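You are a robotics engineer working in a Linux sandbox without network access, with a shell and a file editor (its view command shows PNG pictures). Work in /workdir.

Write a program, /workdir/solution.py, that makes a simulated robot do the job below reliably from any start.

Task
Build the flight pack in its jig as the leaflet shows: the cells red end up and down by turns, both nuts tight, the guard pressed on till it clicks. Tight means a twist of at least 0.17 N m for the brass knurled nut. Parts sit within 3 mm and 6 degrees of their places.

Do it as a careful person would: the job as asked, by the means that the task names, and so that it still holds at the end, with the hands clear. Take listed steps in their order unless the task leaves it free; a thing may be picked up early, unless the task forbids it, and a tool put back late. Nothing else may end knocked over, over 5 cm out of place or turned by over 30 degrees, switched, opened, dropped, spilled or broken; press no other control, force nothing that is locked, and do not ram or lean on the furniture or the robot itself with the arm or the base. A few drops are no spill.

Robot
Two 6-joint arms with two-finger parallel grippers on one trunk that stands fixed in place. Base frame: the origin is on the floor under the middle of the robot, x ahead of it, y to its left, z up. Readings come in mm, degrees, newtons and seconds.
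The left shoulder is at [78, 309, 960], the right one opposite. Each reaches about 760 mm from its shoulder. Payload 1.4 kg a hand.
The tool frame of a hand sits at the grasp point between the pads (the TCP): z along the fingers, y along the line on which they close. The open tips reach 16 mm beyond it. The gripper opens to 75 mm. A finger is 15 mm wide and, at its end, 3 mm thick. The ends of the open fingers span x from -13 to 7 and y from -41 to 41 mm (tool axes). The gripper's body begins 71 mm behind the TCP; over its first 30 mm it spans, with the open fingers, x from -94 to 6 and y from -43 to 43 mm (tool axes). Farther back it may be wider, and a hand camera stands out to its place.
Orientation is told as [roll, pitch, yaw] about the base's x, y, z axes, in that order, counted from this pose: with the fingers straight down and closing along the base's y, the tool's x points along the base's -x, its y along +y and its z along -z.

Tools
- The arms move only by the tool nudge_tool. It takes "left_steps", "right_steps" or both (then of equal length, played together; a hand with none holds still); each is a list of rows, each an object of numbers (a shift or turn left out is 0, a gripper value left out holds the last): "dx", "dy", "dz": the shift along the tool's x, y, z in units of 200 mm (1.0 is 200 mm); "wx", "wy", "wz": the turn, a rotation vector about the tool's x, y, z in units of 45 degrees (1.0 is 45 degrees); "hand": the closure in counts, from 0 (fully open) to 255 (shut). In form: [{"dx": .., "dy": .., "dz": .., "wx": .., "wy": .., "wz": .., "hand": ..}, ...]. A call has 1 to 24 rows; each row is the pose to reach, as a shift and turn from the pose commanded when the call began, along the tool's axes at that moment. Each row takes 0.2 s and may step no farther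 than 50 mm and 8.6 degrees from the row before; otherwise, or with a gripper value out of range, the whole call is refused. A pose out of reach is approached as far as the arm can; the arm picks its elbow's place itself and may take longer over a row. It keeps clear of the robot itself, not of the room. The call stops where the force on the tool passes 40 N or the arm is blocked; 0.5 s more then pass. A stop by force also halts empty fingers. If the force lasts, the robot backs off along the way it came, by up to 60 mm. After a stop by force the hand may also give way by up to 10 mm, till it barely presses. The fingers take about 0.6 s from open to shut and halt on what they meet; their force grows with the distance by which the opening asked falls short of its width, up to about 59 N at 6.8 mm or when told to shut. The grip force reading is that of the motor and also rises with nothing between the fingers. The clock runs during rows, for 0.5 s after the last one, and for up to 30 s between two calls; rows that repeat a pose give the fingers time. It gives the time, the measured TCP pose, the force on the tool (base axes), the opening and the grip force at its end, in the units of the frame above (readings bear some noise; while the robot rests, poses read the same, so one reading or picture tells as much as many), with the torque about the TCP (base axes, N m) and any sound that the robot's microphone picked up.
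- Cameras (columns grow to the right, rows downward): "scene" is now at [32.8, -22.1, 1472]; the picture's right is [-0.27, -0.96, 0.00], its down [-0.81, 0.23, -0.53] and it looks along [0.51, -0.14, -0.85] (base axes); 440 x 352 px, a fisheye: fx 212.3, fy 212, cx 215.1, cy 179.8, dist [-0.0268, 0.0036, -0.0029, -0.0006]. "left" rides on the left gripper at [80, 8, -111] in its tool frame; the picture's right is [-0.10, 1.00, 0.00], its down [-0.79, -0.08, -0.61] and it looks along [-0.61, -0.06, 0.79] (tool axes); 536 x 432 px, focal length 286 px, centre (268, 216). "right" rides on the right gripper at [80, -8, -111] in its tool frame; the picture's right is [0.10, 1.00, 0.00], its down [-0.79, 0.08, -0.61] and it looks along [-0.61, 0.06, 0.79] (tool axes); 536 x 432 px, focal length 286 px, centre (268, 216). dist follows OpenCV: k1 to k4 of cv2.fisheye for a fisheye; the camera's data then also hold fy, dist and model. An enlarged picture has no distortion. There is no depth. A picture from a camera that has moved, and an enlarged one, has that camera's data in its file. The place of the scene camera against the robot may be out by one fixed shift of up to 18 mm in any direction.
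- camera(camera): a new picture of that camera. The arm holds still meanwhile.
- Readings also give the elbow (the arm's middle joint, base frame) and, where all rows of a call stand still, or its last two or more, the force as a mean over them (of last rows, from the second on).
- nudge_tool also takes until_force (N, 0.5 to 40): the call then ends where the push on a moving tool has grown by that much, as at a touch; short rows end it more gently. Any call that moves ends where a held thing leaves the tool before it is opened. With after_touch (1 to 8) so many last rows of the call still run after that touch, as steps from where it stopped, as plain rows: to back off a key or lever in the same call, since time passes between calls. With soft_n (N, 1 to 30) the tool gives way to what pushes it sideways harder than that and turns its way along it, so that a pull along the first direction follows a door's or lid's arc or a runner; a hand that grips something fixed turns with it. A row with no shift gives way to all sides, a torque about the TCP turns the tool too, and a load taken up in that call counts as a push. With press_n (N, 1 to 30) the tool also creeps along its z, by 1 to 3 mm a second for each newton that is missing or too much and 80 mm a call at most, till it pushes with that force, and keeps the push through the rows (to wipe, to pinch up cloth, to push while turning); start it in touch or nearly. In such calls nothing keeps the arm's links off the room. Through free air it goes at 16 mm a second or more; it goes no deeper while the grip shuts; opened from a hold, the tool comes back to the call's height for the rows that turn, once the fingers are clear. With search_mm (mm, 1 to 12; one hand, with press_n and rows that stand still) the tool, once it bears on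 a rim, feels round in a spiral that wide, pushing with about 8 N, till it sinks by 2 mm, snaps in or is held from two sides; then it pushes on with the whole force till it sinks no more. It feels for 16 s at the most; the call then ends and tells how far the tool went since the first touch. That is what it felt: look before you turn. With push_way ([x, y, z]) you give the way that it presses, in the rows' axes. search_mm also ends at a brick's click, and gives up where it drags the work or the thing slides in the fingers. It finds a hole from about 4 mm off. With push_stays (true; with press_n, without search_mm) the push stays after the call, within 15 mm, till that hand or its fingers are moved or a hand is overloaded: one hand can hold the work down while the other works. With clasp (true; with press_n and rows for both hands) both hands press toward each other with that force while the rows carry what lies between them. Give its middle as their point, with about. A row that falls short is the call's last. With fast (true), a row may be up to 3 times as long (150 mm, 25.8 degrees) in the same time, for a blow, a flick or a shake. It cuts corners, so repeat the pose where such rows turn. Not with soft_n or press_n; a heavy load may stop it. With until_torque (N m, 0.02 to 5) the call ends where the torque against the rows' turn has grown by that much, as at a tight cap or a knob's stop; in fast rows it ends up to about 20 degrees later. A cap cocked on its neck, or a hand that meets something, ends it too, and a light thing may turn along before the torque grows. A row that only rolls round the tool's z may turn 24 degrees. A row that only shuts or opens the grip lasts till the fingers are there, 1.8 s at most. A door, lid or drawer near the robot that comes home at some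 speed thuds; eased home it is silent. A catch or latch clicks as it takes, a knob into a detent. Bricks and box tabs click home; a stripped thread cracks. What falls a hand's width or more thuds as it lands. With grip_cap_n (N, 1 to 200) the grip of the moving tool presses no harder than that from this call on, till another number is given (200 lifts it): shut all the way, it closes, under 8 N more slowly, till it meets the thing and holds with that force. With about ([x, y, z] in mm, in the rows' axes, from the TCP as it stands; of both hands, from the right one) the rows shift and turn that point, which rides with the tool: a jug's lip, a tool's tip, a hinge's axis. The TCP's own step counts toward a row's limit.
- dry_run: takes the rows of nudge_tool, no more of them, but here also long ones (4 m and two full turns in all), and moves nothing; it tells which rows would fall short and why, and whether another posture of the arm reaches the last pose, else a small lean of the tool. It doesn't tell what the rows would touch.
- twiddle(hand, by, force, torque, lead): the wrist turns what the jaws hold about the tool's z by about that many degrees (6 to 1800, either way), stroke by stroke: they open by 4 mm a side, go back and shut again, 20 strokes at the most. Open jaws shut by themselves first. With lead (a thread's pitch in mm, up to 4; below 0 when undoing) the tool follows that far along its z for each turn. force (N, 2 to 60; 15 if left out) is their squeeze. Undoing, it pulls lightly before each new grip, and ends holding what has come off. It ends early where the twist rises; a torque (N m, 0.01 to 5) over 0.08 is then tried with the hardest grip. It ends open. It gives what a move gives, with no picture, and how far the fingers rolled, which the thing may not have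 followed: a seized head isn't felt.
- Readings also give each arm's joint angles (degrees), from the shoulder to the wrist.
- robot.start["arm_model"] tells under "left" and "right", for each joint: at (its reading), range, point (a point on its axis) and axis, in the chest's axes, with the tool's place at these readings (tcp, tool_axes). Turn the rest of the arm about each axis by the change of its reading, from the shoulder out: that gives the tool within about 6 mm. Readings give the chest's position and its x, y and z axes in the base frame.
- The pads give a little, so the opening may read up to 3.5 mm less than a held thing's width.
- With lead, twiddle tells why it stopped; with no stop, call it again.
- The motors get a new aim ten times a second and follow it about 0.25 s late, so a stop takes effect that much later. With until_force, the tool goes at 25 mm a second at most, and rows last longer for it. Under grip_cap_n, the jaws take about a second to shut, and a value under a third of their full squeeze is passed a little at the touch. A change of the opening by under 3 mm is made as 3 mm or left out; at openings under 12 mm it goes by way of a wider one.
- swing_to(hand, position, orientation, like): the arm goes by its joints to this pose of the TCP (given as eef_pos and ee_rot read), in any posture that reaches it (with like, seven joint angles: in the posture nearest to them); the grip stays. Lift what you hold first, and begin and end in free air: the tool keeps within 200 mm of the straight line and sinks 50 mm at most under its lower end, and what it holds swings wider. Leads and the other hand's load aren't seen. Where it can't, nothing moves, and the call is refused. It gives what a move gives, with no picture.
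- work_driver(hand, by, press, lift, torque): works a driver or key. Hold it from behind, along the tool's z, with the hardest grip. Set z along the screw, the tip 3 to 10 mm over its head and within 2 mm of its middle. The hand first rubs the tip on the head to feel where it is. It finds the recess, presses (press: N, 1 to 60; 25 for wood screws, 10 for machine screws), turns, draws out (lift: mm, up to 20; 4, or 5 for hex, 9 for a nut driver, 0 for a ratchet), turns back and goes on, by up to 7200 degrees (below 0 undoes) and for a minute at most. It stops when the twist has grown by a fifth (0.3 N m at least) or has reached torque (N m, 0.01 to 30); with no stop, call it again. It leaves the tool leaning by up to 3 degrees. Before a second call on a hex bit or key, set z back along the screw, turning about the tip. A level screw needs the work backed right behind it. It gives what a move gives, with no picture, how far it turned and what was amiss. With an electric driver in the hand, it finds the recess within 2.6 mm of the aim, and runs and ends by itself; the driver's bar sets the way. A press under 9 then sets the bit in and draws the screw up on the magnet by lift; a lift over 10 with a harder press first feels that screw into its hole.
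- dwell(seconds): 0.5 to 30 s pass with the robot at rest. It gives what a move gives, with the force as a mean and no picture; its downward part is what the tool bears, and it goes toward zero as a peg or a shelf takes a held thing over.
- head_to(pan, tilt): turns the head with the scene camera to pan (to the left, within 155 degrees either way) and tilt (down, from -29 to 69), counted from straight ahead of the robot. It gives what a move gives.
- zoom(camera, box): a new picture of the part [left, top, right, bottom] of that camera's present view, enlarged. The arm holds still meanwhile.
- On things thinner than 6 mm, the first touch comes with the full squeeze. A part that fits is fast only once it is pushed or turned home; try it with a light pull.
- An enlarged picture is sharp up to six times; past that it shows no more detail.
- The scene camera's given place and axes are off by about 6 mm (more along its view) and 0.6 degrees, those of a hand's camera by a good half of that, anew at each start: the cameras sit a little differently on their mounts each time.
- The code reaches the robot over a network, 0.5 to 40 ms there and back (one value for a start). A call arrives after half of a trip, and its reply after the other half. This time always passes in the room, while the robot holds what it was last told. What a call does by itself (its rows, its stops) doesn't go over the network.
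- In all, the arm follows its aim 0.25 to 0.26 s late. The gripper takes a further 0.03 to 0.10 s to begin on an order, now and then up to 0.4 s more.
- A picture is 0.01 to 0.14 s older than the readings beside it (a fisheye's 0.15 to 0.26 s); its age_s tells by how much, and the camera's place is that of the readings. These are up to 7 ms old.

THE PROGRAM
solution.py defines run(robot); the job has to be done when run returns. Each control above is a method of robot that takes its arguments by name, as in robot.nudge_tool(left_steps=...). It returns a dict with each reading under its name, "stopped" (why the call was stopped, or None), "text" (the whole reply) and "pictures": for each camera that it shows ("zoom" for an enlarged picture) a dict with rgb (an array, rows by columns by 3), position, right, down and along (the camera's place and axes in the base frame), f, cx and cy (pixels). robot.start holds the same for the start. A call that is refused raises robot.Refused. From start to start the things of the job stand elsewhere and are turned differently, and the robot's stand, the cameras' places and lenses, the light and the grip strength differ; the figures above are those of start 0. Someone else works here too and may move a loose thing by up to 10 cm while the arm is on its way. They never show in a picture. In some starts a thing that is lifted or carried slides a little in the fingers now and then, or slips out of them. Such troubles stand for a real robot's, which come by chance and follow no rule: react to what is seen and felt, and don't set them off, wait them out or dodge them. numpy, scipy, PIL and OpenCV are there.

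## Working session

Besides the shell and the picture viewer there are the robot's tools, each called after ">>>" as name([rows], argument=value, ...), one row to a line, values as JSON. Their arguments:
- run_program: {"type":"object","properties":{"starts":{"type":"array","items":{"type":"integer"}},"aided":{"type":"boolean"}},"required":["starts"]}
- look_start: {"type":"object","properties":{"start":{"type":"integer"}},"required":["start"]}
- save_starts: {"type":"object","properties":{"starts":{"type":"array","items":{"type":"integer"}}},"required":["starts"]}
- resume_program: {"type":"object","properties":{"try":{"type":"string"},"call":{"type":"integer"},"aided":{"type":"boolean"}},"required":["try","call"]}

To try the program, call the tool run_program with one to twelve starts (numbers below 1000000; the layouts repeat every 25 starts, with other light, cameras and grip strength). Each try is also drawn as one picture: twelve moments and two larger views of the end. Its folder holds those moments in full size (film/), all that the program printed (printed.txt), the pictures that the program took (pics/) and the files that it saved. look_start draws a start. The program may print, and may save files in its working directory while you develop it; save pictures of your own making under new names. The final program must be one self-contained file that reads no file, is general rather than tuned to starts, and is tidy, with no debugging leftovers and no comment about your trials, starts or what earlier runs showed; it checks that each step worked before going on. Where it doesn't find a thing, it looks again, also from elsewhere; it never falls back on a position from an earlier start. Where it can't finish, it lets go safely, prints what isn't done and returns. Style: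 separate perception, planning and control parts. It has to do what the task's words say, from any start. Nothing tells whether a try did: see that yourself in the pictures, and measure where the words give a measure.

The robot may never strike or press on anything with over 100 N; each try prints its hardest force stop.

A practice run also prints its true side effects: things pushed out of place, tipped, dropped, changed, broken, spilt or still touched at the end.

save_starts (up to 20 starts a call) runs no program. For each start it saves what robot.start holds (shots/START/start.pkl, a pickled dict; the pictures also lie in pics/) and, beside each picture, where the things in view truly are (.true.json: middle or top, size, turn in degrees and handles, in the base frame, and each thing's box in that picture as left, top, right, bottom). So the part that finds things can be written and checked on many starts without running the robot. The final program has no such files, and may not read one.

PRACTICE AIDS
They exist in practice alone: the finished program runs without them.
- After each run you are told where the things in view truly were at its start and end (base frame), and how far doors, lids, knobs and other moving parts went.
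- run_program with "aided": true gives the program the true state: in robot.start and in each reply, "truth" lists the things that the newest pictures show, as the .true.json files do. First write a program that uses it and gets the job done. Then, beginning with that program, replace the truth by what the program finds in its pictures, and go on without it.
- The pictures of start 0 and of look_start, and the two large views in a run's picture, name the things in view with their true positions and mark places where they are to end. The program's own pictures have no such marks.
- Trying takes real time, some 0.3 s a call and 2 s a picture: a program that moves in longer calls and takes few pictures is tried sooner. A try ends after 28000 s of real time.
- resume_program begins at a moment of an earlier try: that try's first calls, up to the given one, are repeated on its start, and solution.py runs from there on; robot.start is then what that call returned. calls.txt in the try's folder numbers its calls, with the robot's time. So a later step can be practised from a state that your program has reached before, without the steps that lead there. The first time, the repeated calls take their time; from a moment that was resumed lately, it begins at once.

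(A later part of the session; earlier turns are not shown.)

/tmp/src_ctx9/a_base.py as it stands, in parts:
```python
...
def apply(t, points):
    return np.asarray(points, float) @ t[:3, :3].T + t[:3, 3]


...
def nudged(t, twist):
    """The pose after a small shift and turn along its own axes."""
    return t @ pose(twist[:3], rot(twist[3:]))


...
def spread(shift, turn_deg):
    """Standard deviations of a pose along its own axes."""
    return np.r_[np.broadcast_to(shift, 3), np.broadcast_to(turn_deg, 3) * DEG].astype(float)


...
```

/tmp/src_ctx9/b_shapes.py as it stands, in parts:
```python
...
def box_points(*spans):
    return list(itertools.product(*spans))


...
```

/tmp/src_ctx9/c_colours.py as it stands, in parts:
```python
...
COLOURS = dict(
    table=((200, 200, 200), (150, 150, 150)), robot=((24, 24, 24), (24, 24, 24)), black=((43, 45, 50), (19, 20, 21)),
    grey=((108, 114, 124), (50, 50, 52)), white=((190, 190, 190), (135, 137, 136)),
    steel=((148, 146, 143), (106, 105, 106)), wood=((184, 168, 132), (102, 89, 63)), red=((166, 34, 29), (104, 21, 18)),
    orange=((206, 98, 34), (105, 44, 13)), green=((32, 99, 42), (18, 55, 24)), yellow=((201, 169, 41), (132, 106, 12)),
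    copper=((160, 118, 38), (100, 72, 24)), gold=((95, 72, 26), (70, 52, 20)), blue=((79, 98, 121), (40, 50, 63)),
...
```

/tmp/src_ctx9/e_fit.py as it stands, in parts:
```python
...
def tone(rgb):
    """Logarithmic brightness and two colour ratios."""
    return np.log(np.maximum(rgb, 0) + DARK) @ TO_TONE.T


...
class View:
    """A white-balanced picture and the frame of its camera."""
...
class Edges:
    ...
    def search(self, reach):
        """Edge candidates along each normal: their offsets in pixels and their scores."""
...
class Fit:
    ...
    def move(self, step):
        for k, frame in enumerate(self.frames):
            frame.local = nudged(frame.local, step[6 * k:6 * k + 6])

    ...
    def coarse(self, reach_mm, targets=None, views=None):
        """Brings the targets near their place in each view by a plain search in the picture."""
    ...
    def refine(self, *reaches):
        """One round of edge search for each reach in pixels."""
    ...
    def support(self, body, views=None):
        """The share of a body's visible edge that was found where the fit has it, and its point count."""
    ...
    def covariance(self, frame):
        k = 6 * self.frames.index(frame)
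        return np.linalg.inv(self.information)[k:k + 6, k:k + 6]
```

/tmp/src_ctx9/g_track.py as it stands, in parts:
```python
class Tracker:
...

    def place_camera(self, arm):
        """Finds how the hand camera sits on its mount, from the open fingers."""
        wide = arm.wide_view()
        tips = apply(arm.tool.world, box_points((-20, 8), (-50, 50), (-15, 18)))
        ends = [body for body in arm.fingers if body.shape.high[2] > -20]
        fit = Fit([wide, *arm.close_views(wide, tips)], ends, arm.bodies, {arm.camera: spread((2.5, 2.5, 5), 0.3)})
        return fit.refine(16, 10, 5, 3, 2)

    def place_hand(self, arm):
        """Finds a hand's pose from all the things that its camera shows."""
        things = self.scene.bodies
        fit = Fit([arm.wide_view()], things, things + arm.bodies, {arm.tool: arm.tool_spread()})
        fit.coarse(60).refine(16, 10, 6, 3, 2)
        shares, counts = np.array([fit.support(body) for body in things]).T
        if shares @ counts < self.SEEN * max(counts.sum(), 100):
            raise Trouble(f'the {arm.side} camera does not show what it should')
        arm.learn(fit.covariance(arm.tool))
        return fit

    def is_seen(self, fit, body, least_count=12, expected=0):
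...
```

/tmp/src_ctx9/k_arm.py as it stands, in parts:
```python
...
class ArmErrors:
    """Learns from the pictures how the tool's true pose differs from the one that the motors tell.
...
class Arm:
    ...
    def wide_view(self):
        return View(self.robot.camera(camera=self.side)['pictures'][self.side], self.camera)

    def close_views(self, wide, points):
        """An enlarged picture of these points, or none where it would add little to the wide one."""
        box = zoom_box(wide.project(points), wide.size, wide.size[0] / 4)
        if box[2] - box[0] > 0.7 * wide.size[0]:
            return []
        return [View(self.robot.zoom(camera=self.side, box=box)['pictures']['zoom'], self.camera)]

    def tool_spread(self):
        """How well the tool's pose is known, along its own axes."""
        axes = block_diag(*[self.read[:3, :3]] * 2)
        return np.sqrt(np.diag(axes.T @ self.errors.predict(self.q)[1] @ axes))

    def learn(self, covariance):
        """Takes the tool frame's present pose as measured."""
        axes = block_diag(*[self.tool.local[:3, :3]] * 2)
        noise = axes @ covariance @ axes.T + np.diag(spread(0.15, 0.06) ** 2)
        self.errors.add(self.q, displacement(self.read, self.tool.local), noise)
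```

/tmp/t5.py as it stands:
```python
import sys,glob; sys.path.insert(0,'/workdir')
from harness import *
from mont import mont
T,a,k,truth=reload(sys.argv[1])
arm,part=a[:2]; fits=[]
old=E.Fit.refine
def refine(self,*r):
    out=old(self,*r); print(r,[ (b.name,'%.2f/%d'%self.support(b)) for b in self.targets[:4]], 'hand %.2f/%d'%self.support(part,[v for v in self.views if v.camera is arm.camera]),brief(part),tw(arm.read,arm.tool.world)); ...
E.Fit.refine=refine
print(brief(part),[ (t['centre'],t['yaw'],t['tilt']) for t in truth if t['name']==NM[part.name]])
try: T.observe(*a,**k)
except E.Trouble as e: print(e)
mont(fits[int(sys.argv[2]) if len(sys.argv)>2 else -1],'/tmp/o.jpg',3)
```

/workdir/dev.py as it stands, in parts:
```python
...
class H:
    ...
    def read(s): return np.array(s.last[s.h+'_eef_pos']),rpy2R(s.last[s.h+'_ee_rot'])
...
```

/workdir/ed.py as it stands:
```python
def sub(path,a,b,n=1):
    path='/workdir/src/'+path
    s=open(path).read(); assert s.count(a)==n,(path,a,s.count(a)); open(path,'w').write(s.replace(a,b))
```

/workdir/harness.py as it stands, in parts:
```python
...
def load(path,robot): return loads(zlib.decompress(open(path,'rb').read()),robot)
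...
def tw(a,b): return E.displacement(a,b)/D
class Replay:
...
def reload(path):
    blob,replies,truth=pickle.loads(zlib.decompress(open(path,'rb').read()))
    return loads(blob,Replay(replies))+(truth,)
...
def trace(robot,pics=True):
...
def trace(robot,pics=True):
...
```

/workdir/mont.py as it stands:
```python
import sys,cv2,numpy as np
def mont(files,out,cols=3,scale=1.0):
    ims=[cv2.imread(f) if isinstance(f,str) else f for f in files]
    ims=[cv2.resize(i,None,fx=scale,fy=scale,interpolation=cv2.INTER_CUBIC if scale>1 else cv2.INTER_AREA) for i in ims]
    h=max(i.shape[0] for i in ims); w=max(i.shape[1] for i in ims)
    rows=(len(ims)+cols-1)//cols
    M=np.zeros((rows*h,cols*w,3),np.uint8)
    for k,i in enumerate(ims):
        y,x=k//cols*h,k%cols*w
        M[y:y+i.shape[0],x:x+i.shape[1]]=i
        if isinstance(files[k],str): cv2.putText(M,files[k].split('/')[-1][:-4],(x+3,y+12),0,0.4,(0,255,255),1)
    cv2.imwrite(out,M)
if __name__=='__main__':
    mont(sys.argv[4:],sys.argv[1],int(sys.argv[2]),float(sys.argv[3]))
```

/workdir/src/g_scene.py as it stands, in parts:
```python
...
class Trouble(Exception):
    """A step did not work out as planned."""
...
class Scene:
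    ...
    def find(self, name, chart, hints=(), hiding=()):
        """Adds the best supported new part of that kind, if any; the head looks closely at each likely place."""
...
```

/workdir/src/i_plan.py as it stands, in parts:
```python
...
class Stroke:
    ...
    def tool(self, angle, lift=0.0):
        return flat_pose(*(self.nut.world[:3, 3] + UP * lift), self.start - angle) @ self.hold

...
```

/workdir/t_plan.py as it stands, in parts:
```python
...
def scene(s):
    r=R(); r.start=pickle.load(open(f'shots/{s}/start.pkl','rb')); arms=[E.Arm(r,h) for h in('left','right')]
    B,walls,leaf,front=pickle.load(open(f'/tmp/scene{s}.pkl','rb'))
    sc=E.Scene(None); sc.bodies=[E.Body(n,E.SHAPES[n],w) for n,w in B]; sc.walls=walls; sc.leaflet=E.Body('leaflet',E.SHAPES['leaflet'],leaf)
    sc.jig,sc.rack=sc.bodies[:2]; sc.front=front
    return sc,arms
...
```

```bash
cd /workdir; python3 - <<'E'
from ed import sub
sub('g_track.py','''    def place_camera(self, arm):
        """Finds how the hand camera sits on its mount, from the open fingers."""
        wide = arm.wide_view()
        tips = apply(arm.tool.world, box_points((-20, 8), (-50, 50), (-15, 18)))
        ends = [body for body in arm.fingers if body.shape.high[2] > -20]
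        fit = Fit([wide, *arm.close_views(wide, tips)], ends, arm.bodies, {arm.camera: spread((2.5, 2.5, 5), 0.3)})
        return fit.refine(16, 10, 5, 3, 2)

    def place_hand(self, arm):
        """Finds a hand's pose from all the things that its camera shows."""
        things = self.scene.bodies
        fit = Fit([arm.wide_view()], things, things + arm.bodies, {arm.tool: arm.tool_spread()})
        fit.coarse(60).refine(16, 10, 6, 3, 2)
        shares, counts = np.array([fit.support(body) for body in things]).T
        if shares @ counts < self.SEEN * max(counts.sum(), 100):
            raise Trouble(f'the {arm.side} camera does not show what it should')
        arm.learn(fit.covariance(arm.tool))
        return fit
''','''    def search(self, views, targets, bodies, frame, freedom, reach):
        """Fits one frame from several first guesses, till nearly all edges are found; keeps the best fit."""
        start, best = frame.local, (0.55, None, frame.local)
        for guess in [np.zeros(6), *np.random.default_rng(2).normal(size=(15, 6)) * freedom]:
            frame.local = start
            fit = Fit(views, targets, bodies, {frame: freedom})
            fit.move(guess)
            fit.coarse(reach).refine(16, 10, 6, 3, 2)
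            shares, counts = np.array([fit.support(body) for body in targets]).T
            best = max(best, (shares @ counts / max(counts.sum(), 100), fit, frame.local), key=lambda find: find[0])
            if best[0] > 0.8:
                break
        _, fit, frame.local = best
        if fit is None:
            raise Trouble('a hand camera does not show what it should')
        return fit

    def place_camera(self, arm):
        """Finds how the hand camera sits on its mount, from the open fingers."""
        wide = arm.wide_view()
        tips = apply(arm.tool.world, box_points((-20, 8), (-50, 50), (-15, 18)))
        ends = [body for body in arm.fingers if body.shape.high[2] > -20]
        views = [wide, *arm.close_views(wide, tips)]
        return self.search(views, ends, arm.bodies, arm.camera, spread((2.5, 2.5, 5), 0.3), 0)

    def place_hand(self, arm):
        """Finds a hand's pose from all the things that its camera shows."""
        things = self.scene.bodies
        fit = self.search([arm.wide_view()], things, things + arm.bodies, arm.tool, arm.tool_spread(), 60)
        arm.learn(fit.covariance(arm.tool))
        return fit
''')
sub('g_track.py',"            fit.coarse(reach).refine(16, 10, 6, 3, 2)","            (fit.coarse(reach) if reach else fit).refine(16, 10, 6, 3, 2)")
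E
grep -h place_camera runs/04*/trace.txt | awk '{print $4}' | sort | head -4
cat > /tmp/t8.py <<'E'
import sys,glob,json; sys.path.insert(0,'/workdir')
from harness import *
from PIL import Image
for d in sys.argv[1:]:
    ck=sorted(glob.glob(d+'/ck_*.pkl'))[0]; n=int(ck[-8:-4])
    J=load(ck,Replay([])); arm=J.hands.arms[1]
    f=sorted(glob.glob(d+'/pics/0[23]?_right.png')); f=[x for x in f if int(x.split('/')[-1][:3])<=n][-1]
    pic=json.load(open(f[:-4]+'.json')); pic['rgb']=np.array(Image.open(f).convert('RGB'))
    arm.wide_view=lambda:E.View(pic,arm.camera)
    rng=np.random.default_rng(0); out=[]; ref=None
    for k in range(7):
        arm.errors=E.ArmErrors(arm.kin); arm.tool.local=arm.read
        if k: arm.tool.local=E.nudged(ref,rng.normal(size=6)*arm.tool_spread()*1.2)
        t=time.time(); s0=arm.tool_spread()/D
        try:
            fit=J.hands.tracker.place_hand(arm); s=np.array([fit.support(b) for b in fit.targets]).T
            if not k: ref=arm.tool.local; print(d,f[-13:],tw(arm.read,ref),s0)
            out.append('%.2f %.1fmm %.0fs'%(s[0]@s[1]/s[1].sum(),np.linalg.norm(arm.tool.local[:3,3]-ref[:3,3]),time.time()-t))
        except E.Trouble: out.append('FAIL %.0fs'%(time.time()-t))
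        if ref is None: break
    print('  ',out)
E
python3 /tmp/t8.py runs/043_start40 runs/043_start36 runs/043_start37 runs/043_start34 runs/041_start17 runs/042_start8
```

```text
0.67/194
0.73/193
0.77/192
0.77/195Traceback (most recent call last):
  File "/tmp/t8.py", line 7, in <module>
    f=sorted(glob.glob(d+'/pics/0[23]?_right.png')); f=[x for x in f if int(x.split('/')[-1][:3])<=n][-1]
                                                       ~~~~~~~~~~~~~~~~~~~~~~~~~~~~~~~~~~~~~~~~~~~~~~^^^^
IndexError: list index out of range
```

```bash
cd /workdir; ls runs/043_start40/pics | grep png | tr '\n' ' '; echo;  ls runs/043_start36/pics | grep png | head -40 | tr '\n' ' '; grep -n place_camera runs/04*/trace.txt | awk '$4<"0.85"' | cut -c1-120
```

```text
000_left.png 000_right.png 000_scene.png 008_scene.png 009_zoom.png 010_zoom.png 011_zoom.png 012_zoom.png 014_zoom.png 015_zoom.png 016_zoom.png 017_zoom.png 019_zoom.png 020_zoom.png 021_zoom.png 022_zoom.png 027_left.png 028_zoom.png 029_left.png 036_right.png 037_zoom.png 038_right.png 041_right.png 042_zoom.png 049_zoom.png 050_zoom.png 051_zoom.png 052_zoom.png 053_zoom.png 054_zoom.png 055_zoom.png 056_zoom.png 058_zoom.png 059_zoom.png 060_zoom.png 061_zoom.png 063_zoom.png 067_right.png 068_zoom.png 075_zoom.png 076_zoom.png 077_zoom.png 078_zoom.png 079_zoom.png 080_zoom.png 081_zoom.png 082_zoom.png 083_zoom.png 085_zoom.png 086_zoom.png 087_zoom.png 088_zoom.png 092_right.png 093_zoom.png 099_zoom.png 100_zoom.png 101_zoom.png 102_zoom.png 103_zoom.png 104_zoom.png 105_zoom.png 106_zoom.png 107_zoom.png 109_zoom.png 110_zoom.png 111_zoom.png 112_zoom.png 116_right.png 117_zoom.png 123_zoom.png 124_zoom.png 125_zoom.png 126_zoom.png 127_zoom.png 128_zoom.png 129_zoom.png 130_zoom.png 131_zoom.png 132_zoom.png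 134_zoom.png 135_zoom.png 136_zoom.png 140_right.png 141_zoom.png 147_zoom.png 148_zoom.png 149_zoom.png 150_zoom.png 151_zoom.png 152_zoom.png 153_zoom.png 154_zoom.png 155_zoom.png 156_zoom.png 157_zoom.png 158_zoom.png 160_zoom.png 164_right.png 165_zoom.png 171_zoom.png 172_zoom.png 173_zoom.png 174_zoom.png 175_zoom.png 176_zoom.png 177_zoom.png 178_zoom.png 179_zoom.png 180_zoom.png 181_zoom.png 182_zoom.png 184_zoom.png 187_right.png 188_zoom.png 194_zoom.png 195_zoom.png 196_zoom.png 197_zoom.png 198_zoom.png 199_zoom.png 200_zoom.png 201_zoom.png 202_zoom.png 204_zoom.png 205_zoom.png 206_zoom.png 207_zoom.png 211_right.png 212_zoom.png 217_zoom.png 218_zoom.png 219_zoom.png 220_zoom.png 221_zoom.png 222_zoom.png 223_zoom.png 224_zoom.png 226_zoom.png 227_zoom.png 228_zoom.png 229_zoom.png 230_zoom.png 234_right.png 235_zoom.png 
000_left.png 000_right.png 000_scene.png 011_scene.png 012_zoom.png 013_zoom.png 014_zoom.png 015_zoom.png 017_zoom.png 018_zoom.png 019_zoom.png 021_zoom.png 022_zoom.png 023_zoom.png 028_left.png 029_zoom.png 030_left.png 037_right.png 038_zoom.png 039_right.png 046_left.png 047_zoom.png 051_left.png 055_left.png 058_left.png 067_zoom.png 068_zoom.png 069_zoom.png 070_zoom.png 071_zoom.png 072_zoom.png 073_zoom.png 075_zoom.png 076_zoom.png 077_zoom.png 078_zoom.png 080_zoom.png 081_zoom.png 082_zoom.png 083_zoom.png runs/040_start0/trace.txt:2:place_camera [18-20 t34] 0.80/189 [-1.9 1.6 8.7 -0.3 -0.1 -0.1]
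runs/040_start0/trace.txt:4:place_camera [25-27 t49] 0.82/168 [-2.0 -2.3 7.7 -0.2 -0.2 -0.1]
runs/040_start3/trace.txt:2:place_camera [18-20 t32] 0.79/191 [-2.2 -0.8 3.2 0.0 -0.0 -0.1]
runs/040_start3/trace.txt:4:place_camera [25-27 t48] 0.83/189 [2.4 1.1 7.0 -0.3 0.1 0.2]
runs/040_start7/trace.txt:2:place_camera [19-21 t36] 0.67/194 [-0.3 -1.7 -6.9 0.2 0.0 -0.1]
runs/041_start10/trace.txt:2:place_camera [18-20 t40] 0.78/192 [-5.1 -0.8 -1.1 0.0 -0.2 0.1]
runs/041_start10/trace.txt:6:place_camera [29-31 t60] 0.77/192 [-0.0 0.1 -0.0 0.0 0.0 -0.0]
runs/041_start17/trace.txt:4:place_camera [25-27 t56] 0.81/191 [-1.1 -0.6 2.2 -0.1 -0.1 -0.2]
runs/041_start19/trace.txt:2:place_camera [21-23 t45] 0.84/190 [3.7 -0.0 3.7 -0.2 0.2 0.2]
runs/042_start1/trace.txt:4:place_camera [25-27 t57] 0.80/192 [3.6 1.3 1.5 -0.1 0.1 -0.2]
runs/042_start13/trace.txt:2:place_camera [17-19 t38] 0.73/193 [2.6 -2.9 -6.0 0.1 0.1 0.1]
runs/042_start14/trace.txt:2:place_camera [17-19 t38] 0.77/195 [3.5 -1.1 -5.9 -0.2 0.1 0.1]
runs/043_start34/trace.txt:2:place_camera [18-20 t41] 0.80/190 [5.1 -3.8 0.3 0.1 0.3 0.1]
runs/043_start34/trace.txt:4:place_camera [25-27 t58] 0.84/192 [1.1 -0.8 1.8 0.1 0.0 -0.2]
```

```bash
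cd /workdir; python3 - <<'E'
from ed import sub
sub('g_track.py',"def search(self, views, targets, bodies, frame, freedom, reach):","def search(self, views, targets, bodies, frame, freedom, reach=0, least=0.4):")
sub('g_track.py',"frame.local, (0.55, None","frame.local, (least, None")
sub('g_track.py',"spread((2.5, 2.5, 5), 0.3), 0)","spread((2.5, 2.5, 5), 0.3))")
sub('g_track.py',"arm.tool_spread(), 60)","arm.tool_spread(), 60, 0.55)")
s=open('/tmp/t8.py').read()
s=s.replace("f=sorted(glob.glob(d+'/pics/0[23]?_right.png')); f=[x for x in f if int(x.split('/')[-1][:3])<=n][-1]","f=sorted(glob.glob(d+'/pics/0??_right.png'))[2]")
open('/tmp/t8.py','w').write(s)
E
python3 /tmp/t8.py runs/043_start40 runs/043_start36 runs/043_start37 runs/043_start34 runs/041_start17 runs/042_start8
```

```text
runs/043_start40 038_right.png [  5.9 -12.2  -3.3  -5.1   3.0   2.6] [15.0 14.1  7.8  1.9  2.3  2.1]
   ['0.95 0.0mm 2s', '0.95 0.0mm 0s', '0.95 0.0mm 0s', '0.95 0.1mm 0s', '0.95 0.0mm 0s', '0.95 0.0mm 1s', '0.95 0.1mm 0s']
runs/043_start36 039_right.png [ -8.1 -19.6  -2.0  -2.8   1.6  -0.1] [15.1 14.0  7.7  1.9  2.3  2.1]
   ['0.85 0.0mm 1s', '0.85 0.0mm 0s', '0.85 0.0mm 0s', '0.85 0.1mm 0s', '0.85 0.0mm 1s', '0.85 0.1mm 1s', '0.85 0.1mm 0s']
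runs/043_start37 038_right.png [ -0.9 -17.3  -1.1  -1.9   4.0   0.5] [15.1 14.0  7.7  1.9  2.3  2.1]
   ['0.92 0.0mm 0s', '0.92 0.0mm 0s', '0.92 0.0mm 0s', '0.92 0.1mm 0s', '0.92 0.0mm 0s', '0.92 0.0mm 1s', '0.92 0.1mm 0s']
runs/043_start34 035_right.png [ 5.8 -1.5 -1.6 -2.4  4.6 -0.7] [15.0 14.1  7.7  1.9  2.3  2.1]
   ['0.83 0.0mm 1s', '0.83 0.0mm 1s', '0.83 0.1mm 1s', '0.83 0.1mm 2s', '0.83 0.1mm 1s', '0.83 0.1mm 1s', '0.83 0.1mm 1s']
runs/041_start17 035_right.png [ 10.3 -14.3  -1.9  -4.0   1.1   0.9] [15.1 14.0  7.8  1.9  2.3  2.1]
   ['0.73 0.0mm 7s', '0.73 0.1mm 7s', '0.73 0.1mm 7s', '0.73 0.3mm 7s', '0.73 0.1mm 7s', '0.73 0.1mm 7s', '0.73 0.1mm 7s']
runs/042_start8 035_right.png [-4.4 -0.4 -0.8 -2.7 -1.0 -0.8] [15.1 14.0  7.8  1.9  2.3  2.1]
   ['0.87 0.0mm 1s', '0.87 0.1mm 1s', '0.87 0.0mm 0s', '0.87 0.1mm 0s', '0.87 0.0mm 1s', '0.87 0.0mm 1s', '0.87 0.0mm 0s']
```

```bash
cd /workdir; for s in 34 36 37; do echo == $s; grep -B4 -A9 "PRINT [a-z]*:" runs/043_start$s/trace.txt | cut -c1-260; done; python3 - <<'E'
import re,glob,numpy as np
R=[]
for f in glob.glob('/workdir/runs/04[0-3]*/trace.txt'):
    for l in open(f):
        m=re.search(r'sup (\S+)/(\d+) tool \[(.*?)\] part \[(.*?)\]',l)
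        if m: v=np.array(m[3].split(),float); R.append((np.linalg.norm(v[:3]),np.linalg.norm(v[3:]),float(m[1]),f[14:26],l[:150].strip()))
print(len(R)); 
for r in sorted(R,key=lambda r:-r[0])[:12]: print(r[3],r[4])
print()
for r in sorted(R,key=lambda r:r[2])[:14]: print(r[3],r[4])
E
```

```text
== 34
engage [265-280 t335]  [-0.4 -1.0 15.8 -1.0 0.2 1.6] F [-2.6 0.3 0.0]
lower [280-282 t338] True [-0.2 -0.2 2.8 0.1 -0.1 0.2] F [-1.3 0.7 1.2]
observe [283-286] RAISED Trouble('the cell is not where it should be')
slide_home [280-286] RAISED Trouble('the cell is not where it should be')
## PRINT cell: the cell is not where it should be
observe [288-291] RAISED Trouble('the cell is not where it should be')
observe [292-295 t356] cell sup 0.71/165 tool [0.5 0.9 -0.4 0.2 -0.2 -0.1] part [0.4 0.3 -0.3 -0.0 -0.1 0.0] worst 0.59/60 cell
observe [296-299 t359] cell sup 0.71/166 tool [0.0 0.3 -0.0 0.0 -0.1 0.1] part [0.1 0.0 -0.1 0.0 -0.0 -0.0] worst 0.61/57 cell
swing [302-303 t367]  [-2.0 1.3 -1.1 -0.2 0.6 0.2] F [-1.5 0.3 2.9]
review 308 cell[447, 77, 773] y58 t180 ['0.46 t179', '0.08 t0'] T[444, 63, 772] y-121 t180
observe [308-311 t372] cell sup 0.73/216 tool [-0.5 -0.6 0.2 -0.1 0.1 -0.1] part [-1.4 0.0 0.5 -0.0 0.1 0.0] worst 0.51/57 cell
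locate [306-311 t372] cell[447, 75, 773] y58 t180 T[444, 63, 772] y-121 t180
put_down [291-311 t372]
back_off [286-313 t381]
== 36
grasp [30-43 t97] shell w 26.6 miss [0.0 0.0 -0.1 0.1 0.1 -0.1]
observe [44-45 t100] shell sup 0.73/198 tool [-0.3 -0.0 -0.2 0.1 0.1 -0.1] part [-0.1 -0.1 0.1 -0.1 -0.1 0.1] worst 0.91/67 spacer
!! 46 nudge_tool stopped in row 12 (left hand): the held thing left the tool; the commanded pose is now the measured one [] 0.0 75.1
bring [45-46] RAISED Slip('stopped in row 12 (left hand): the held thing left the tool; the commanded pose is now the mea
## PRINT shell: stopped in row 12 (left hand): the held thing left the tool; the commanded pose is now the measured one
back_off [46-51 t117]
back_off [51-51 t117]
take_stock [54-66 t117] 16 ['shell[528, 90, 766] y-94 t107', 'board[571, -194, 757] y-163 t3', 'spacer[410, -145, 745] y89 t0', 'cover[607, -155, 745] y-57 t0', 'nut[340, 258, 747] y0 t0', 'nut[428, 208, 747] y0 t0', 'guard[522, 446, 747] y130 t0'] TRUTH [('sh
look_round [66-66 t117]
== fill shell 0 ck 66
next_move [66-66 t117] shell[528, 90, 766] y-94 t107 VIA [399.0 433.0] l 39.9 (l11 y-4 rm19 op18) (l29 y87 rm40 op18) x-74 real 206
observe [68-71 t154] shell sup 0.85/861 tool [-0.7 -0.2 -0.2 -0.4 -0.2 -0.1] part [-0.7 2.4 3.3 -4.2 -1.8 1.2] worst 0.94/83 nut
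locate [68-71 t154] shell[530, 92, 759] y-92 t112 T[539, 104, 759] y-92 t112
observe [73-76 t159] shell sup 0.85/714 tool [0.3 0.8 -0.4 -0.2 -0.0 -0.0] part [-0.0 0.1 0.1 -0.0 0.0 -0.1] worst 0.91/83 nut
== 37
review 928 nut[405, 89, 747] y0 t0 ['0.04 t0', '0.07 t90'] T[407, 96, 746] y-24 t0
observe [928-931] RAISED Trouble('the nut is not where it should be')
locate [926-931] RAISED Trouble('the nut is not where it should be')
grasp [922-931] RAISED Trouble('the nut is not where it should be')
## PRINT nut: the nut is not where it should be
back_off [931-931 t1258]
back_off [931-935 t1277]
take_stock [938-943 t1277] 16 ['nut[405, 89, 747] y0 t0', 'guard[385, 226, 747] y104 t0'] TRUTH [('shell', [526, -71, 792], -90, 0), ('cell', [526, -60, 782], 179, 0), ('cell', [525, -17, 782], -80, 0), ('cell', [526, -38, 782], -131, 180), ('frame', [526, -71
look_round [943-943 t1277]
== fill nut 11 ck 943
next_move [943-943 t1277] nut[405, 89, 747] y0 t0 -> r 0.7 (l19 y29 rm20 op18) (l19 y39 rm22 op18) x0 real 1951
review 947 nut[405, 89, 747] y0 t0 ['0.59 t0', '0.34 t179'] T[407, 96, 746] y-24 t0
observe [947-950 t1292] nut sup 0.96/166 tool [-0.1 -0.0 -0.3 0.0 -0.0 0.1] part [-0.9 -0.3 0.5 0.1 0.2 0.0] worst 0.34/146 shell
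locate [945-950 t1292] nut[404, 89, 747] y0 t0 T[407, 96, 746] y-24 t0
2935
041_start17/ observe [89-92 t144] shell sup 0.73/559 tool [-5.6 3.8 -4.2 0.6 0.0 0.1] part [-0.0 -0.0 0.0 0.1 0.0 -0.0] worst 0.66/319 spacer
040_start3/t observe [102-105 t115] cell sup 0.56/122 tool [-1.5 -3.8 -5.7 -0.8 0.1 0.1] part [0.3 -0.2 -0.0 -0.0 0.0 0.0] worst 0.39/44 shell
041_start6/t observe [1065-1068 t1324] nut sup 0.46/203 tool [0.9 2.2 6.1 -1.9 -0.3 0.4] part [-0.0 0.1 -1.5 0.0 -0.0 0.0] worst 0.44/113 board
041_start10/ observe [34-37 t71] shell sup 0.92/683 tool [-4.5 -3.2 3.4 0.4 -1.5 -0.4] part [-0.2 0.2 -0.2 -0.2 0.1 0.0] worst 0.93/219 stand
042_start14/ observe [130-133 t175] cell sup 0.58/121 tool [-1.7 -3.3 -5.2 -1.0 0.2 0.0] part [0.1 -0.1 -0.0 -0.0 0.0 -0.0] worst 0.44/62 shell
042_start1/t observe [100-103 t124] cell sup 0.67/139 tool [-1.5 -3.8 -4.8 -0.9 0.2 0.1] part [0.0 0.0 -0.0 -0.0 0.0 -0.0] worst 0.76/220 rack
042_start13/ observe [105-108 t128] cell sup 0.69/121 tool [-1.7 -2.0 -5.6 -0.8 0.3 0.3] part [0.1 -0.1 -0.0 -0.0 0.0 -0.0] worst 0.44/61 shell
040_start0/t observe [30-32 t56] shell sup 0.90/377 tool [5.4 -0.7 1.9 0.3 -0.8 0.1] part [0.7 0.8 1.3 0.2 -0.3 0.1] worst 0.98/84 stand
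040_start0/t observe [42-44 t76] shell sup 0.89/421 tool [-3.7 1.5 -2.9 -0.8 1.0 -0.1] part [-0.0 0.0 -0.1 0.0 -0.0 0.0] worst 0.79/364 jig
043_start34/ observe [598-600 t688] board sup 0.82/247 tool [-3.8 -1.4 -2.8 -0.1 0.1 0.4] part [0.1 -0.5 0.2 -0.1 -0.1 0.0] worst 0.56/57 cell
043_start37/ observe [1113-1116 t1606] nut sup 0.59/230 tool [-3.7 -2.7 -1.7 -0.2 -0.1 0.2] part [-0.1 -0.2 -0.0 0.0 -0.0 0.0] worst 0.55/52 spacer
040_start0/t observe [76-79 t100] cell sup 0.64/137 tool [-3.2 -0.3 -3.6 -0.6 0.2 0.0] part [0.2 0.0 -0.0 -0.0 -0.0 0.0] worst 0.73/41 cell

041_start6/t observe [1239-1242 t1667] nut sup 0.30/147 tool [-0.1 0.0 -0.1 -0.0 0.0 0.1] part [-0.0 0.0 0.9 -0.0 -0.0 0.0] worst 0.64/56 spacer
041_start6/t observe [1055-1058 t1312] nut sup 0.31/69 tool [-1.7 2.1 -1.0 -0.0 0.2 0.3] part [0.1 0.2 -0.2 -0.2 -0.0 -0.0] worst 0.58/140 shell
041_start6/t observe [1302-1305 t1801] nut sup 0.32/148 tool [0.2 -0.2 -0.2 0.1 0.0 0.0] part [-0.0 0.0 0.7 -0.0 0.0 0.0] worst 0.65/49 spacer
041_start6/t observe [1013-1015 t1271] nut sup 0.33/74 tool [-0.1 0.6 -0.1 0.1 -0.1 -0.0] part [0.1 -0.1 -0.0 -0.0 0.0 -0.0] worst 0.83/90 jig
041_start6/t observe [1029-1032 t1294] nut sup 0.34/68 tool [-0.4 1.0 -0.1 -0.1 0.0 0.1] part [-0.2 -0.0 -0.0 -0.1 0.0 -0.0] worst 0.56/48 cover
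041_start6/t observe [1045-1048 t1304] nut sup 0.34/68 tool [0.3 0.0 0.7 0.1 -0.1 -0.0] part [-0.0 0.0 -0.0 -0.0 0.0 -0.0] worst 0.58/51 cover
040_start5/t observe [676-678 t729] cover sup 0.34/179 tool [-0.0 0.2 -0.2 0.2 0.2 0.0] part [-0.1 -0.0 0.0 0.0 0.0 -0.0] worst 0.87/69 stand
041_start10/ observe [1168-1171 t1532] nut sup 0.34/158 tool [0.3 -0.5 -0.1 0.0 -0.0 -0.2] part [0.0 -0.0 0.1 0.0 0.0 -0.0] worst 0.46/72 spacer
041_start10/ observe [1227-1230 t1682] nut sup 0.34/119 tool [-0.0 -0.1 -0.1 0.0 -0.1 -0.1] part [0.0 0.0 0.0 -0.0 0.0 0.0] worst 0.32/87 spacer
040_start3/t observe [1040-1043 t1300] nut sup 0.34/218 tool [-0.8 -0.8 -2.2 -0.2 0.3 -0.3] part [-0.0 0.0 -0.1 0.0 -0.0 0.0] worst 0.47/84 board
041_start6/t observe [1201-1204 t1572] nut sup 0.35/147 tool [0.3 -1.2 0.1 0.3 0.2 -0.1] part [-0.0 0.0 0.6 -0.0 -0.0 -0.0] worst 0.65/49 spacer
041_start6/t observe [1219-1222 t1617] nut sup 0.35/139 tool [0.3 -0.2 0.0 0.1 -0.0 -0.0] part [-0.0 0.0 0.6 0.0 0.0 0.0] worst 0.66/55 spacer
041_start19/ observe [1057-1059 t1291] nut sup 0.35/200 tool [0.4 -0.9 1.8 -0.2 -0.5 0.2] part [-2.4 -0.2 -0.0 0.0 -0.0 0.0]
040_start7/t observe [171-173 t226] cell sup 0.36/100 tool [0.2 -0.7 -0.1 -0.0 -0.1 -0.1] part [0.1 0.1 0.0 -0.0 0.0 -0.0] worst 0.69/78 nut
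```

```bash
cd /workdir; python3 /tmp/t5.py runs/043_start34/obse0286.pkl 1; cp /tmp/o.jpg /tmp/o1.jpg; python3 /tmp/t5.py runs/043_start37/obse0931.pkl 1; cp /tmp/o.jpg /tmp/o2.jpg; python3 -c "
import cv2,numpy as np
a,b=cv2.imread('/tmp/o1.jpg'),cv2.imread('/tmp/o2.jpg'); w=max(a.shape[1],b.shape[1]); p=lambda x:np.pad(x,((0,0),(0,w-x.shape[1]),(0,0)))
cv2.imwrite('/tmp/o.jpg',np.vstack([p(a),p(b)]))"; grep -B3 "review 928" runs/043_start37/trace.txt | cut -c1-200;  grep -A14 "== fill cell 3" runs/043_start34/trace.txt | head -24| cut -c1-200
```

```text
cell[528, 115, 783] y90 t179 [([526.0, 39.0, 782.0], 150.0, 0), ([526.0, 103.0, 783.0], -90.0, 180), ([525.0, 82.0, 782.0], 170.0, 0), ([534.0, 358.0, 776.0], -90.0, 180), ([526.0, 124.0, 782.0], 110.0, 0)]
(12, 7, 3) [('cell', '0.34/14'), ('jig', '0.85/446'), ('rack', '1.00/41'), ('cell', '0.72/65')] hand 0.09/6 cell[528, 115, 783] y90 t179 [ 0.4 15.8 -0.3 -0.4  2.4  2.4]
(5, 3, 2) [('cell', '0.32/25'), ('jig', '0.81/525'), ('rack', '1.00/41'), ('cell', '0.70/66')] hand 0.21/18 cell[528, 115, 783] y90 t179 [ 0.4 15.8 -0.3 -0.4  2.4  2.4]
(16, 10, 6) [('cell', '0.32/23')] hand 0.23/17 cell[528, 115, 783] y90 t179 [ 0.4 15.8 -0.3 -0.4  2.4  2.4]
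(7, 5, 3, 2) [('cell', '0.32/23'), ('jig', '0.81/527'), ('rack', '1.00/41'), ('cell', '0.69/67')] hand 0.23/17 cell[528, 115, 783] y90 t179 [ 0.4 15.8 -0.3 -0.5  2.4  2.4]
the cell is not where it should be
nut[405, 89, 747] y0 t0 [([407.0, 96.0, 746.0], -24.0, 0), ([526.0, 4.0, 834.0], -76.0, 0)]
(12, 7, 3) [('nut', '0.22/60'), ('jig', '0.36/149'), ('rack', '0.59/54'), ('cell', '0.44/5')] hand 0.22/60 nut[407, 90, 747] y0 t0 [  6.1 -24.0  -8.5  -4.3   2.3   1.0]
(5, 3, 2) [('nut', '0.24/112'), ('jig', '0.36/149'), ('rack', '0.60/54'), ('cell', '0.44/5')] hand 0.24/112 nut[408, 90, 748] y0 t0 [  6.1 -24.1  -8.8  -4.1   2.2   1.0]
(16, 10, 6) [('nut', '0.25/134')] hand 0.25/134 nut[409, 89, 755] y0 t12 [  6.1 -24.1  -8.8  -4.1   2.2   1.0]
(7, 5, 3, 2) [('nut', '0.26/133'), ('jig', '0.36/149'), ('rack', '0.58/56'), ('cell', '0.44/5')] hand 0.26/133 nut[409, 89, 755] y0 t12 [  6.3 -24.1  -9.1  -4.0   2.3   1.1]
the nut is not where it should be
screw [822-922 t1239] 1743 h 0.69
== fill nut 11 ck 922
next_move [922-922 t1239] nut[405, 89, 747] y0 t0 -> r 0.5 (l-15 y160 rm15 op18) (l-14 y-90 rm19 op18) x0 real 1898
review 928 nut[405, 89, 747] y0 t0 ['0.04 t0', '0.07 t90'] T[407, 96, 746] y-24 t0
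== fill cell 3 ck 187
next_move [187-187 t231] cell[482, 318, 777] y89 t0 -> l 0.9 (l24 y89 rm25 op18) (l24 y-30 rm21 op12) x0 real 358
observe [189-192 t240] cell sup 0.64/152 tool [0.7 -1.1 0.2 -0.0 -0.1 -0.0] part [-0.8 0.3 -0.0 -0.0 0.0 -0.0] worst 0.71/53 cell
locate [189-192 t240] cell[481, 318, 777] y89 t0 T[478, 306, 776] y-90 t0
observe [194-196 t245] cell sup 0.59/116 tool [0.3 -0.3 -0.1 0.0 0.0 0.0] part [-0.0 0.0 -0.0 -0.0 0.0 0.0] worst 0.51/73 nut
observe [197-199 t248] cell sup 0.53/114 tool [-0.1 -0.3 0.1 0.1 0.0 -0.0] part [0.1 0.0 -0.0 -0.0 0.0 0.0] worst 0.57/88 nut
grasp [187-200 t249] cell w 17.0 miss [0.0 -0.8 -0.6 0.2 0.1 -0.1]
observe [201-203 t252] cell sup 0.45/98 tool [-0.3 0.1 0.1 0.1 -0.1 0.0] part [0.2 -0.7 0.7 0.2 -0.6 0.0] worst 0.63/52 nut
observe [205-208 t262] cell sup 0.66/140 tool [-0.2 -0.4 -0.1 -0.0 0.0 -0.2] part [0.7 0.0 -0.4 0.1 0.0 -0.0] worst 0.89/507 shell
lower [209-212 t268] True [-0.3 -0.4 36.8 -0.4 0.1 0.1] F [-0.4 0.0 0.8]
bring [203-213 t271]  [-1.4 -2.3 24.3 -0.4 0.2 0.1] F [0.6 0.8 -0.1]
observe [213-216 t271] cell sup 0.85/96 tool [-0.2 0.0 -1.1 0.1 0.0 0.0] part [-0.4 -0.3 -0.0 -0.4 0.4 -0.0] worst 0.87/604 shell
observe [217-220 t273] cell sup 0.86/101 tool [0.1 0.4 -0.1 0.0 0.0 0.1] part [0.0 0.0 0.0 0.0 0.0 0.0] worst 0.87/57 cell
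align [213-220 t273] [-0.2 -0.5 0.0 -0.1 -0.0 0.0] h 4.3
swing [220-221 t276]  [-0.6 -1.0 15.6 -0.6 0.1 0.1] F [-1.0 0.7 0.9]
```

View /tmp/o.jpg

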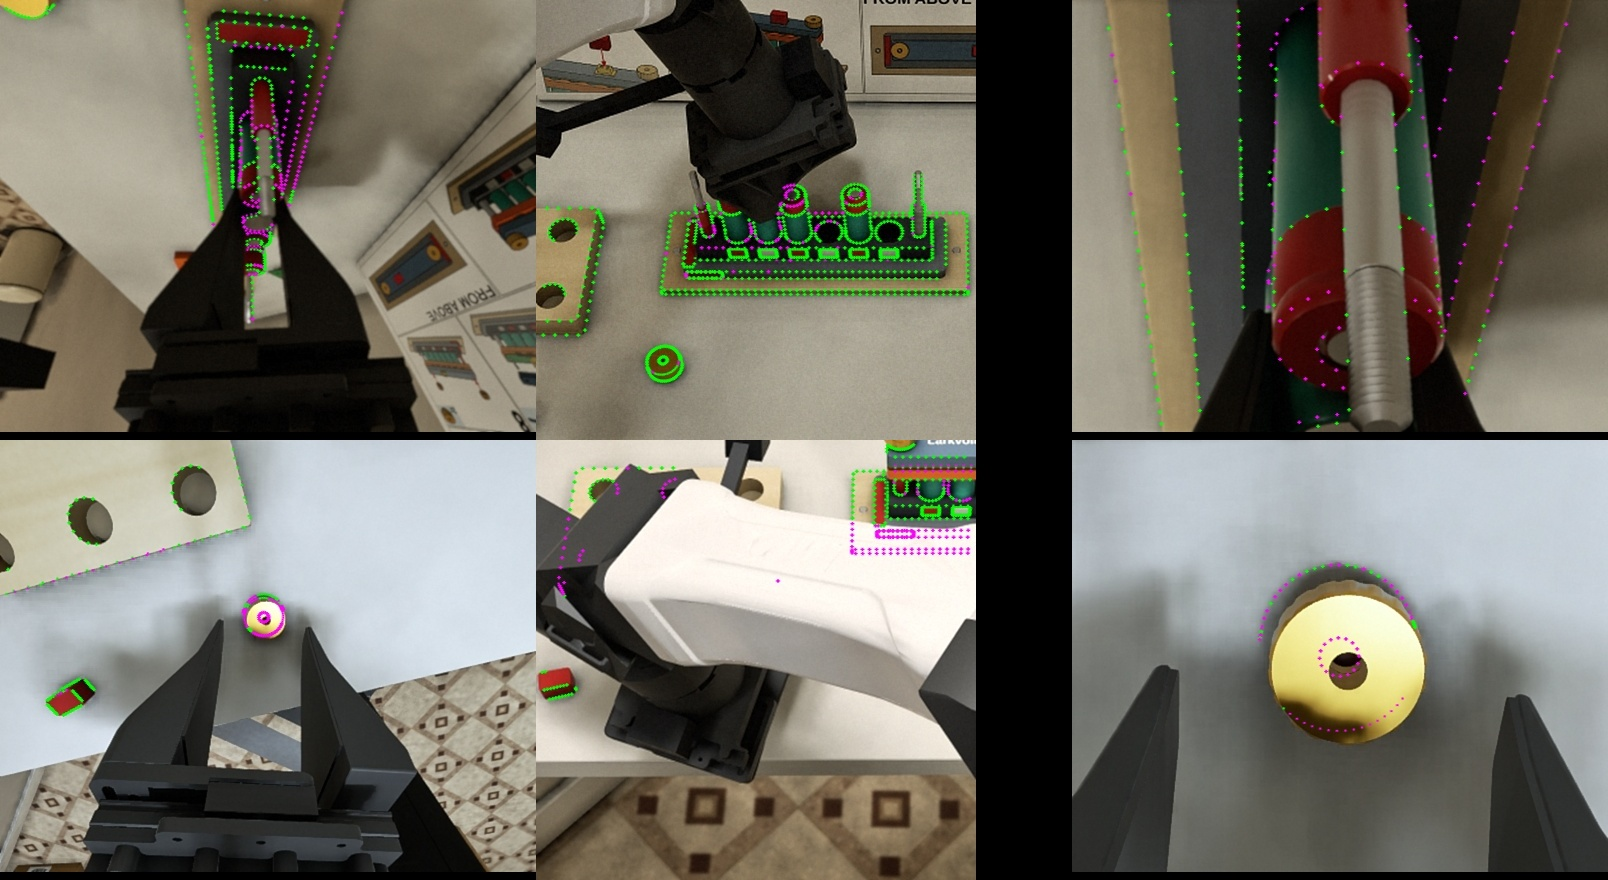

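```bash
cd /workdir; cat src/c_colours.py; cat > /tmp/t9.py <<'E'
import sys,glob; sys.path.insert(0,'/workdir')
from harness import *
T,a,k,truth=reload('runs/043_start37/obse0931.pkl')
r=a[0].robot.replies if hasattr(a[0].robot,'replies') else None
pic=[x for x in r if 'zoom' in x['pictures']][-1]['pictures']['zoom']
v=E.View(pic,None)
np.set_printoptions(precision=2)
for p in [(280,180),(280,270),(330,230),(230,270),(270,147),(270,135),(100,100),(400,230)]: print(p,v.rgb[p[1],p[0]],E.tone(v.rgb[p[1],p[0]]))
print(E.tone(np.array(E.COLOURS['brass'],float)),E.tone(np.array(E.COLOURS['table'],float)))
E
python3 /tmp/t9.py; ls runs/04*/obse*.pkl | wc -l
```

```text
# Colour of each material on a level and on an upright face, in a picture where the table top reads 200.
COLOURS = dict(
    table=((200, 200, 200), (150, 150, 150)), robot=((24, 24, 24), (24, 24, 24)), black=((43, 45, 50), (19, 20, 21)),
    grey=((108, 114, 124), (50, 50, 52)), white=((190, 190, 190), (135, 137, 136)),
    steel=((148, 146, 143), (106, 105, 106)), wood=((184, 168, 132), (102, 89, 63)), red=((166, 34, 29), (104, 21, 18)),
    orange=((206, 98, 34), (105, 44, 13)), green=((32, 99, 42), (18, 55, 24)), yellow=((201, 169, 41), (132, 106, 12)),
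    copper=((160, 118, 38), (100, 72, 24)), gold=((95, 72, 26), (70, 52, 20)), blue=((79, 98, 121), (40, 50, 63)),
    teal=((32, 118, 100), (30, 84, 69)), brass=((146, 104, 31), (122, 92, 34)))
MATERIALS = list(COLOURS)

(280, 180) [259.07 250.50 203.85] [ 5.55  0.03 -0.21]
(280, 270) [211.40 183.17  82.69] [ 5.18  0.13 -0.78]
(330, 230) [254.92 238.61 165.38] [ 5.48  0.06 -0.37]
(230, 270) [52.85 32.67  3.85] [ 3.76  0.36 -1.14]
(270, 147) [129.53 103.96  68.27] [ 4.76  0.20 -0.46]
(270, 135) [73.58 67.33 57.69] [ 4.40  0.07 -0.16]
(100, 100) [198.96 199.01 200.96] [ 5.36 -0.00  0.01]
(400, 230) [106.74 103.96  97.12] [ 4.77  0.02 -0.07]
[[ 4.67  0.30 -1.12]
 [ 4.58  0.25 -0.92]] [[5.37 0.00 0.00]
 [5.10 0.00 0.00]]
127
```

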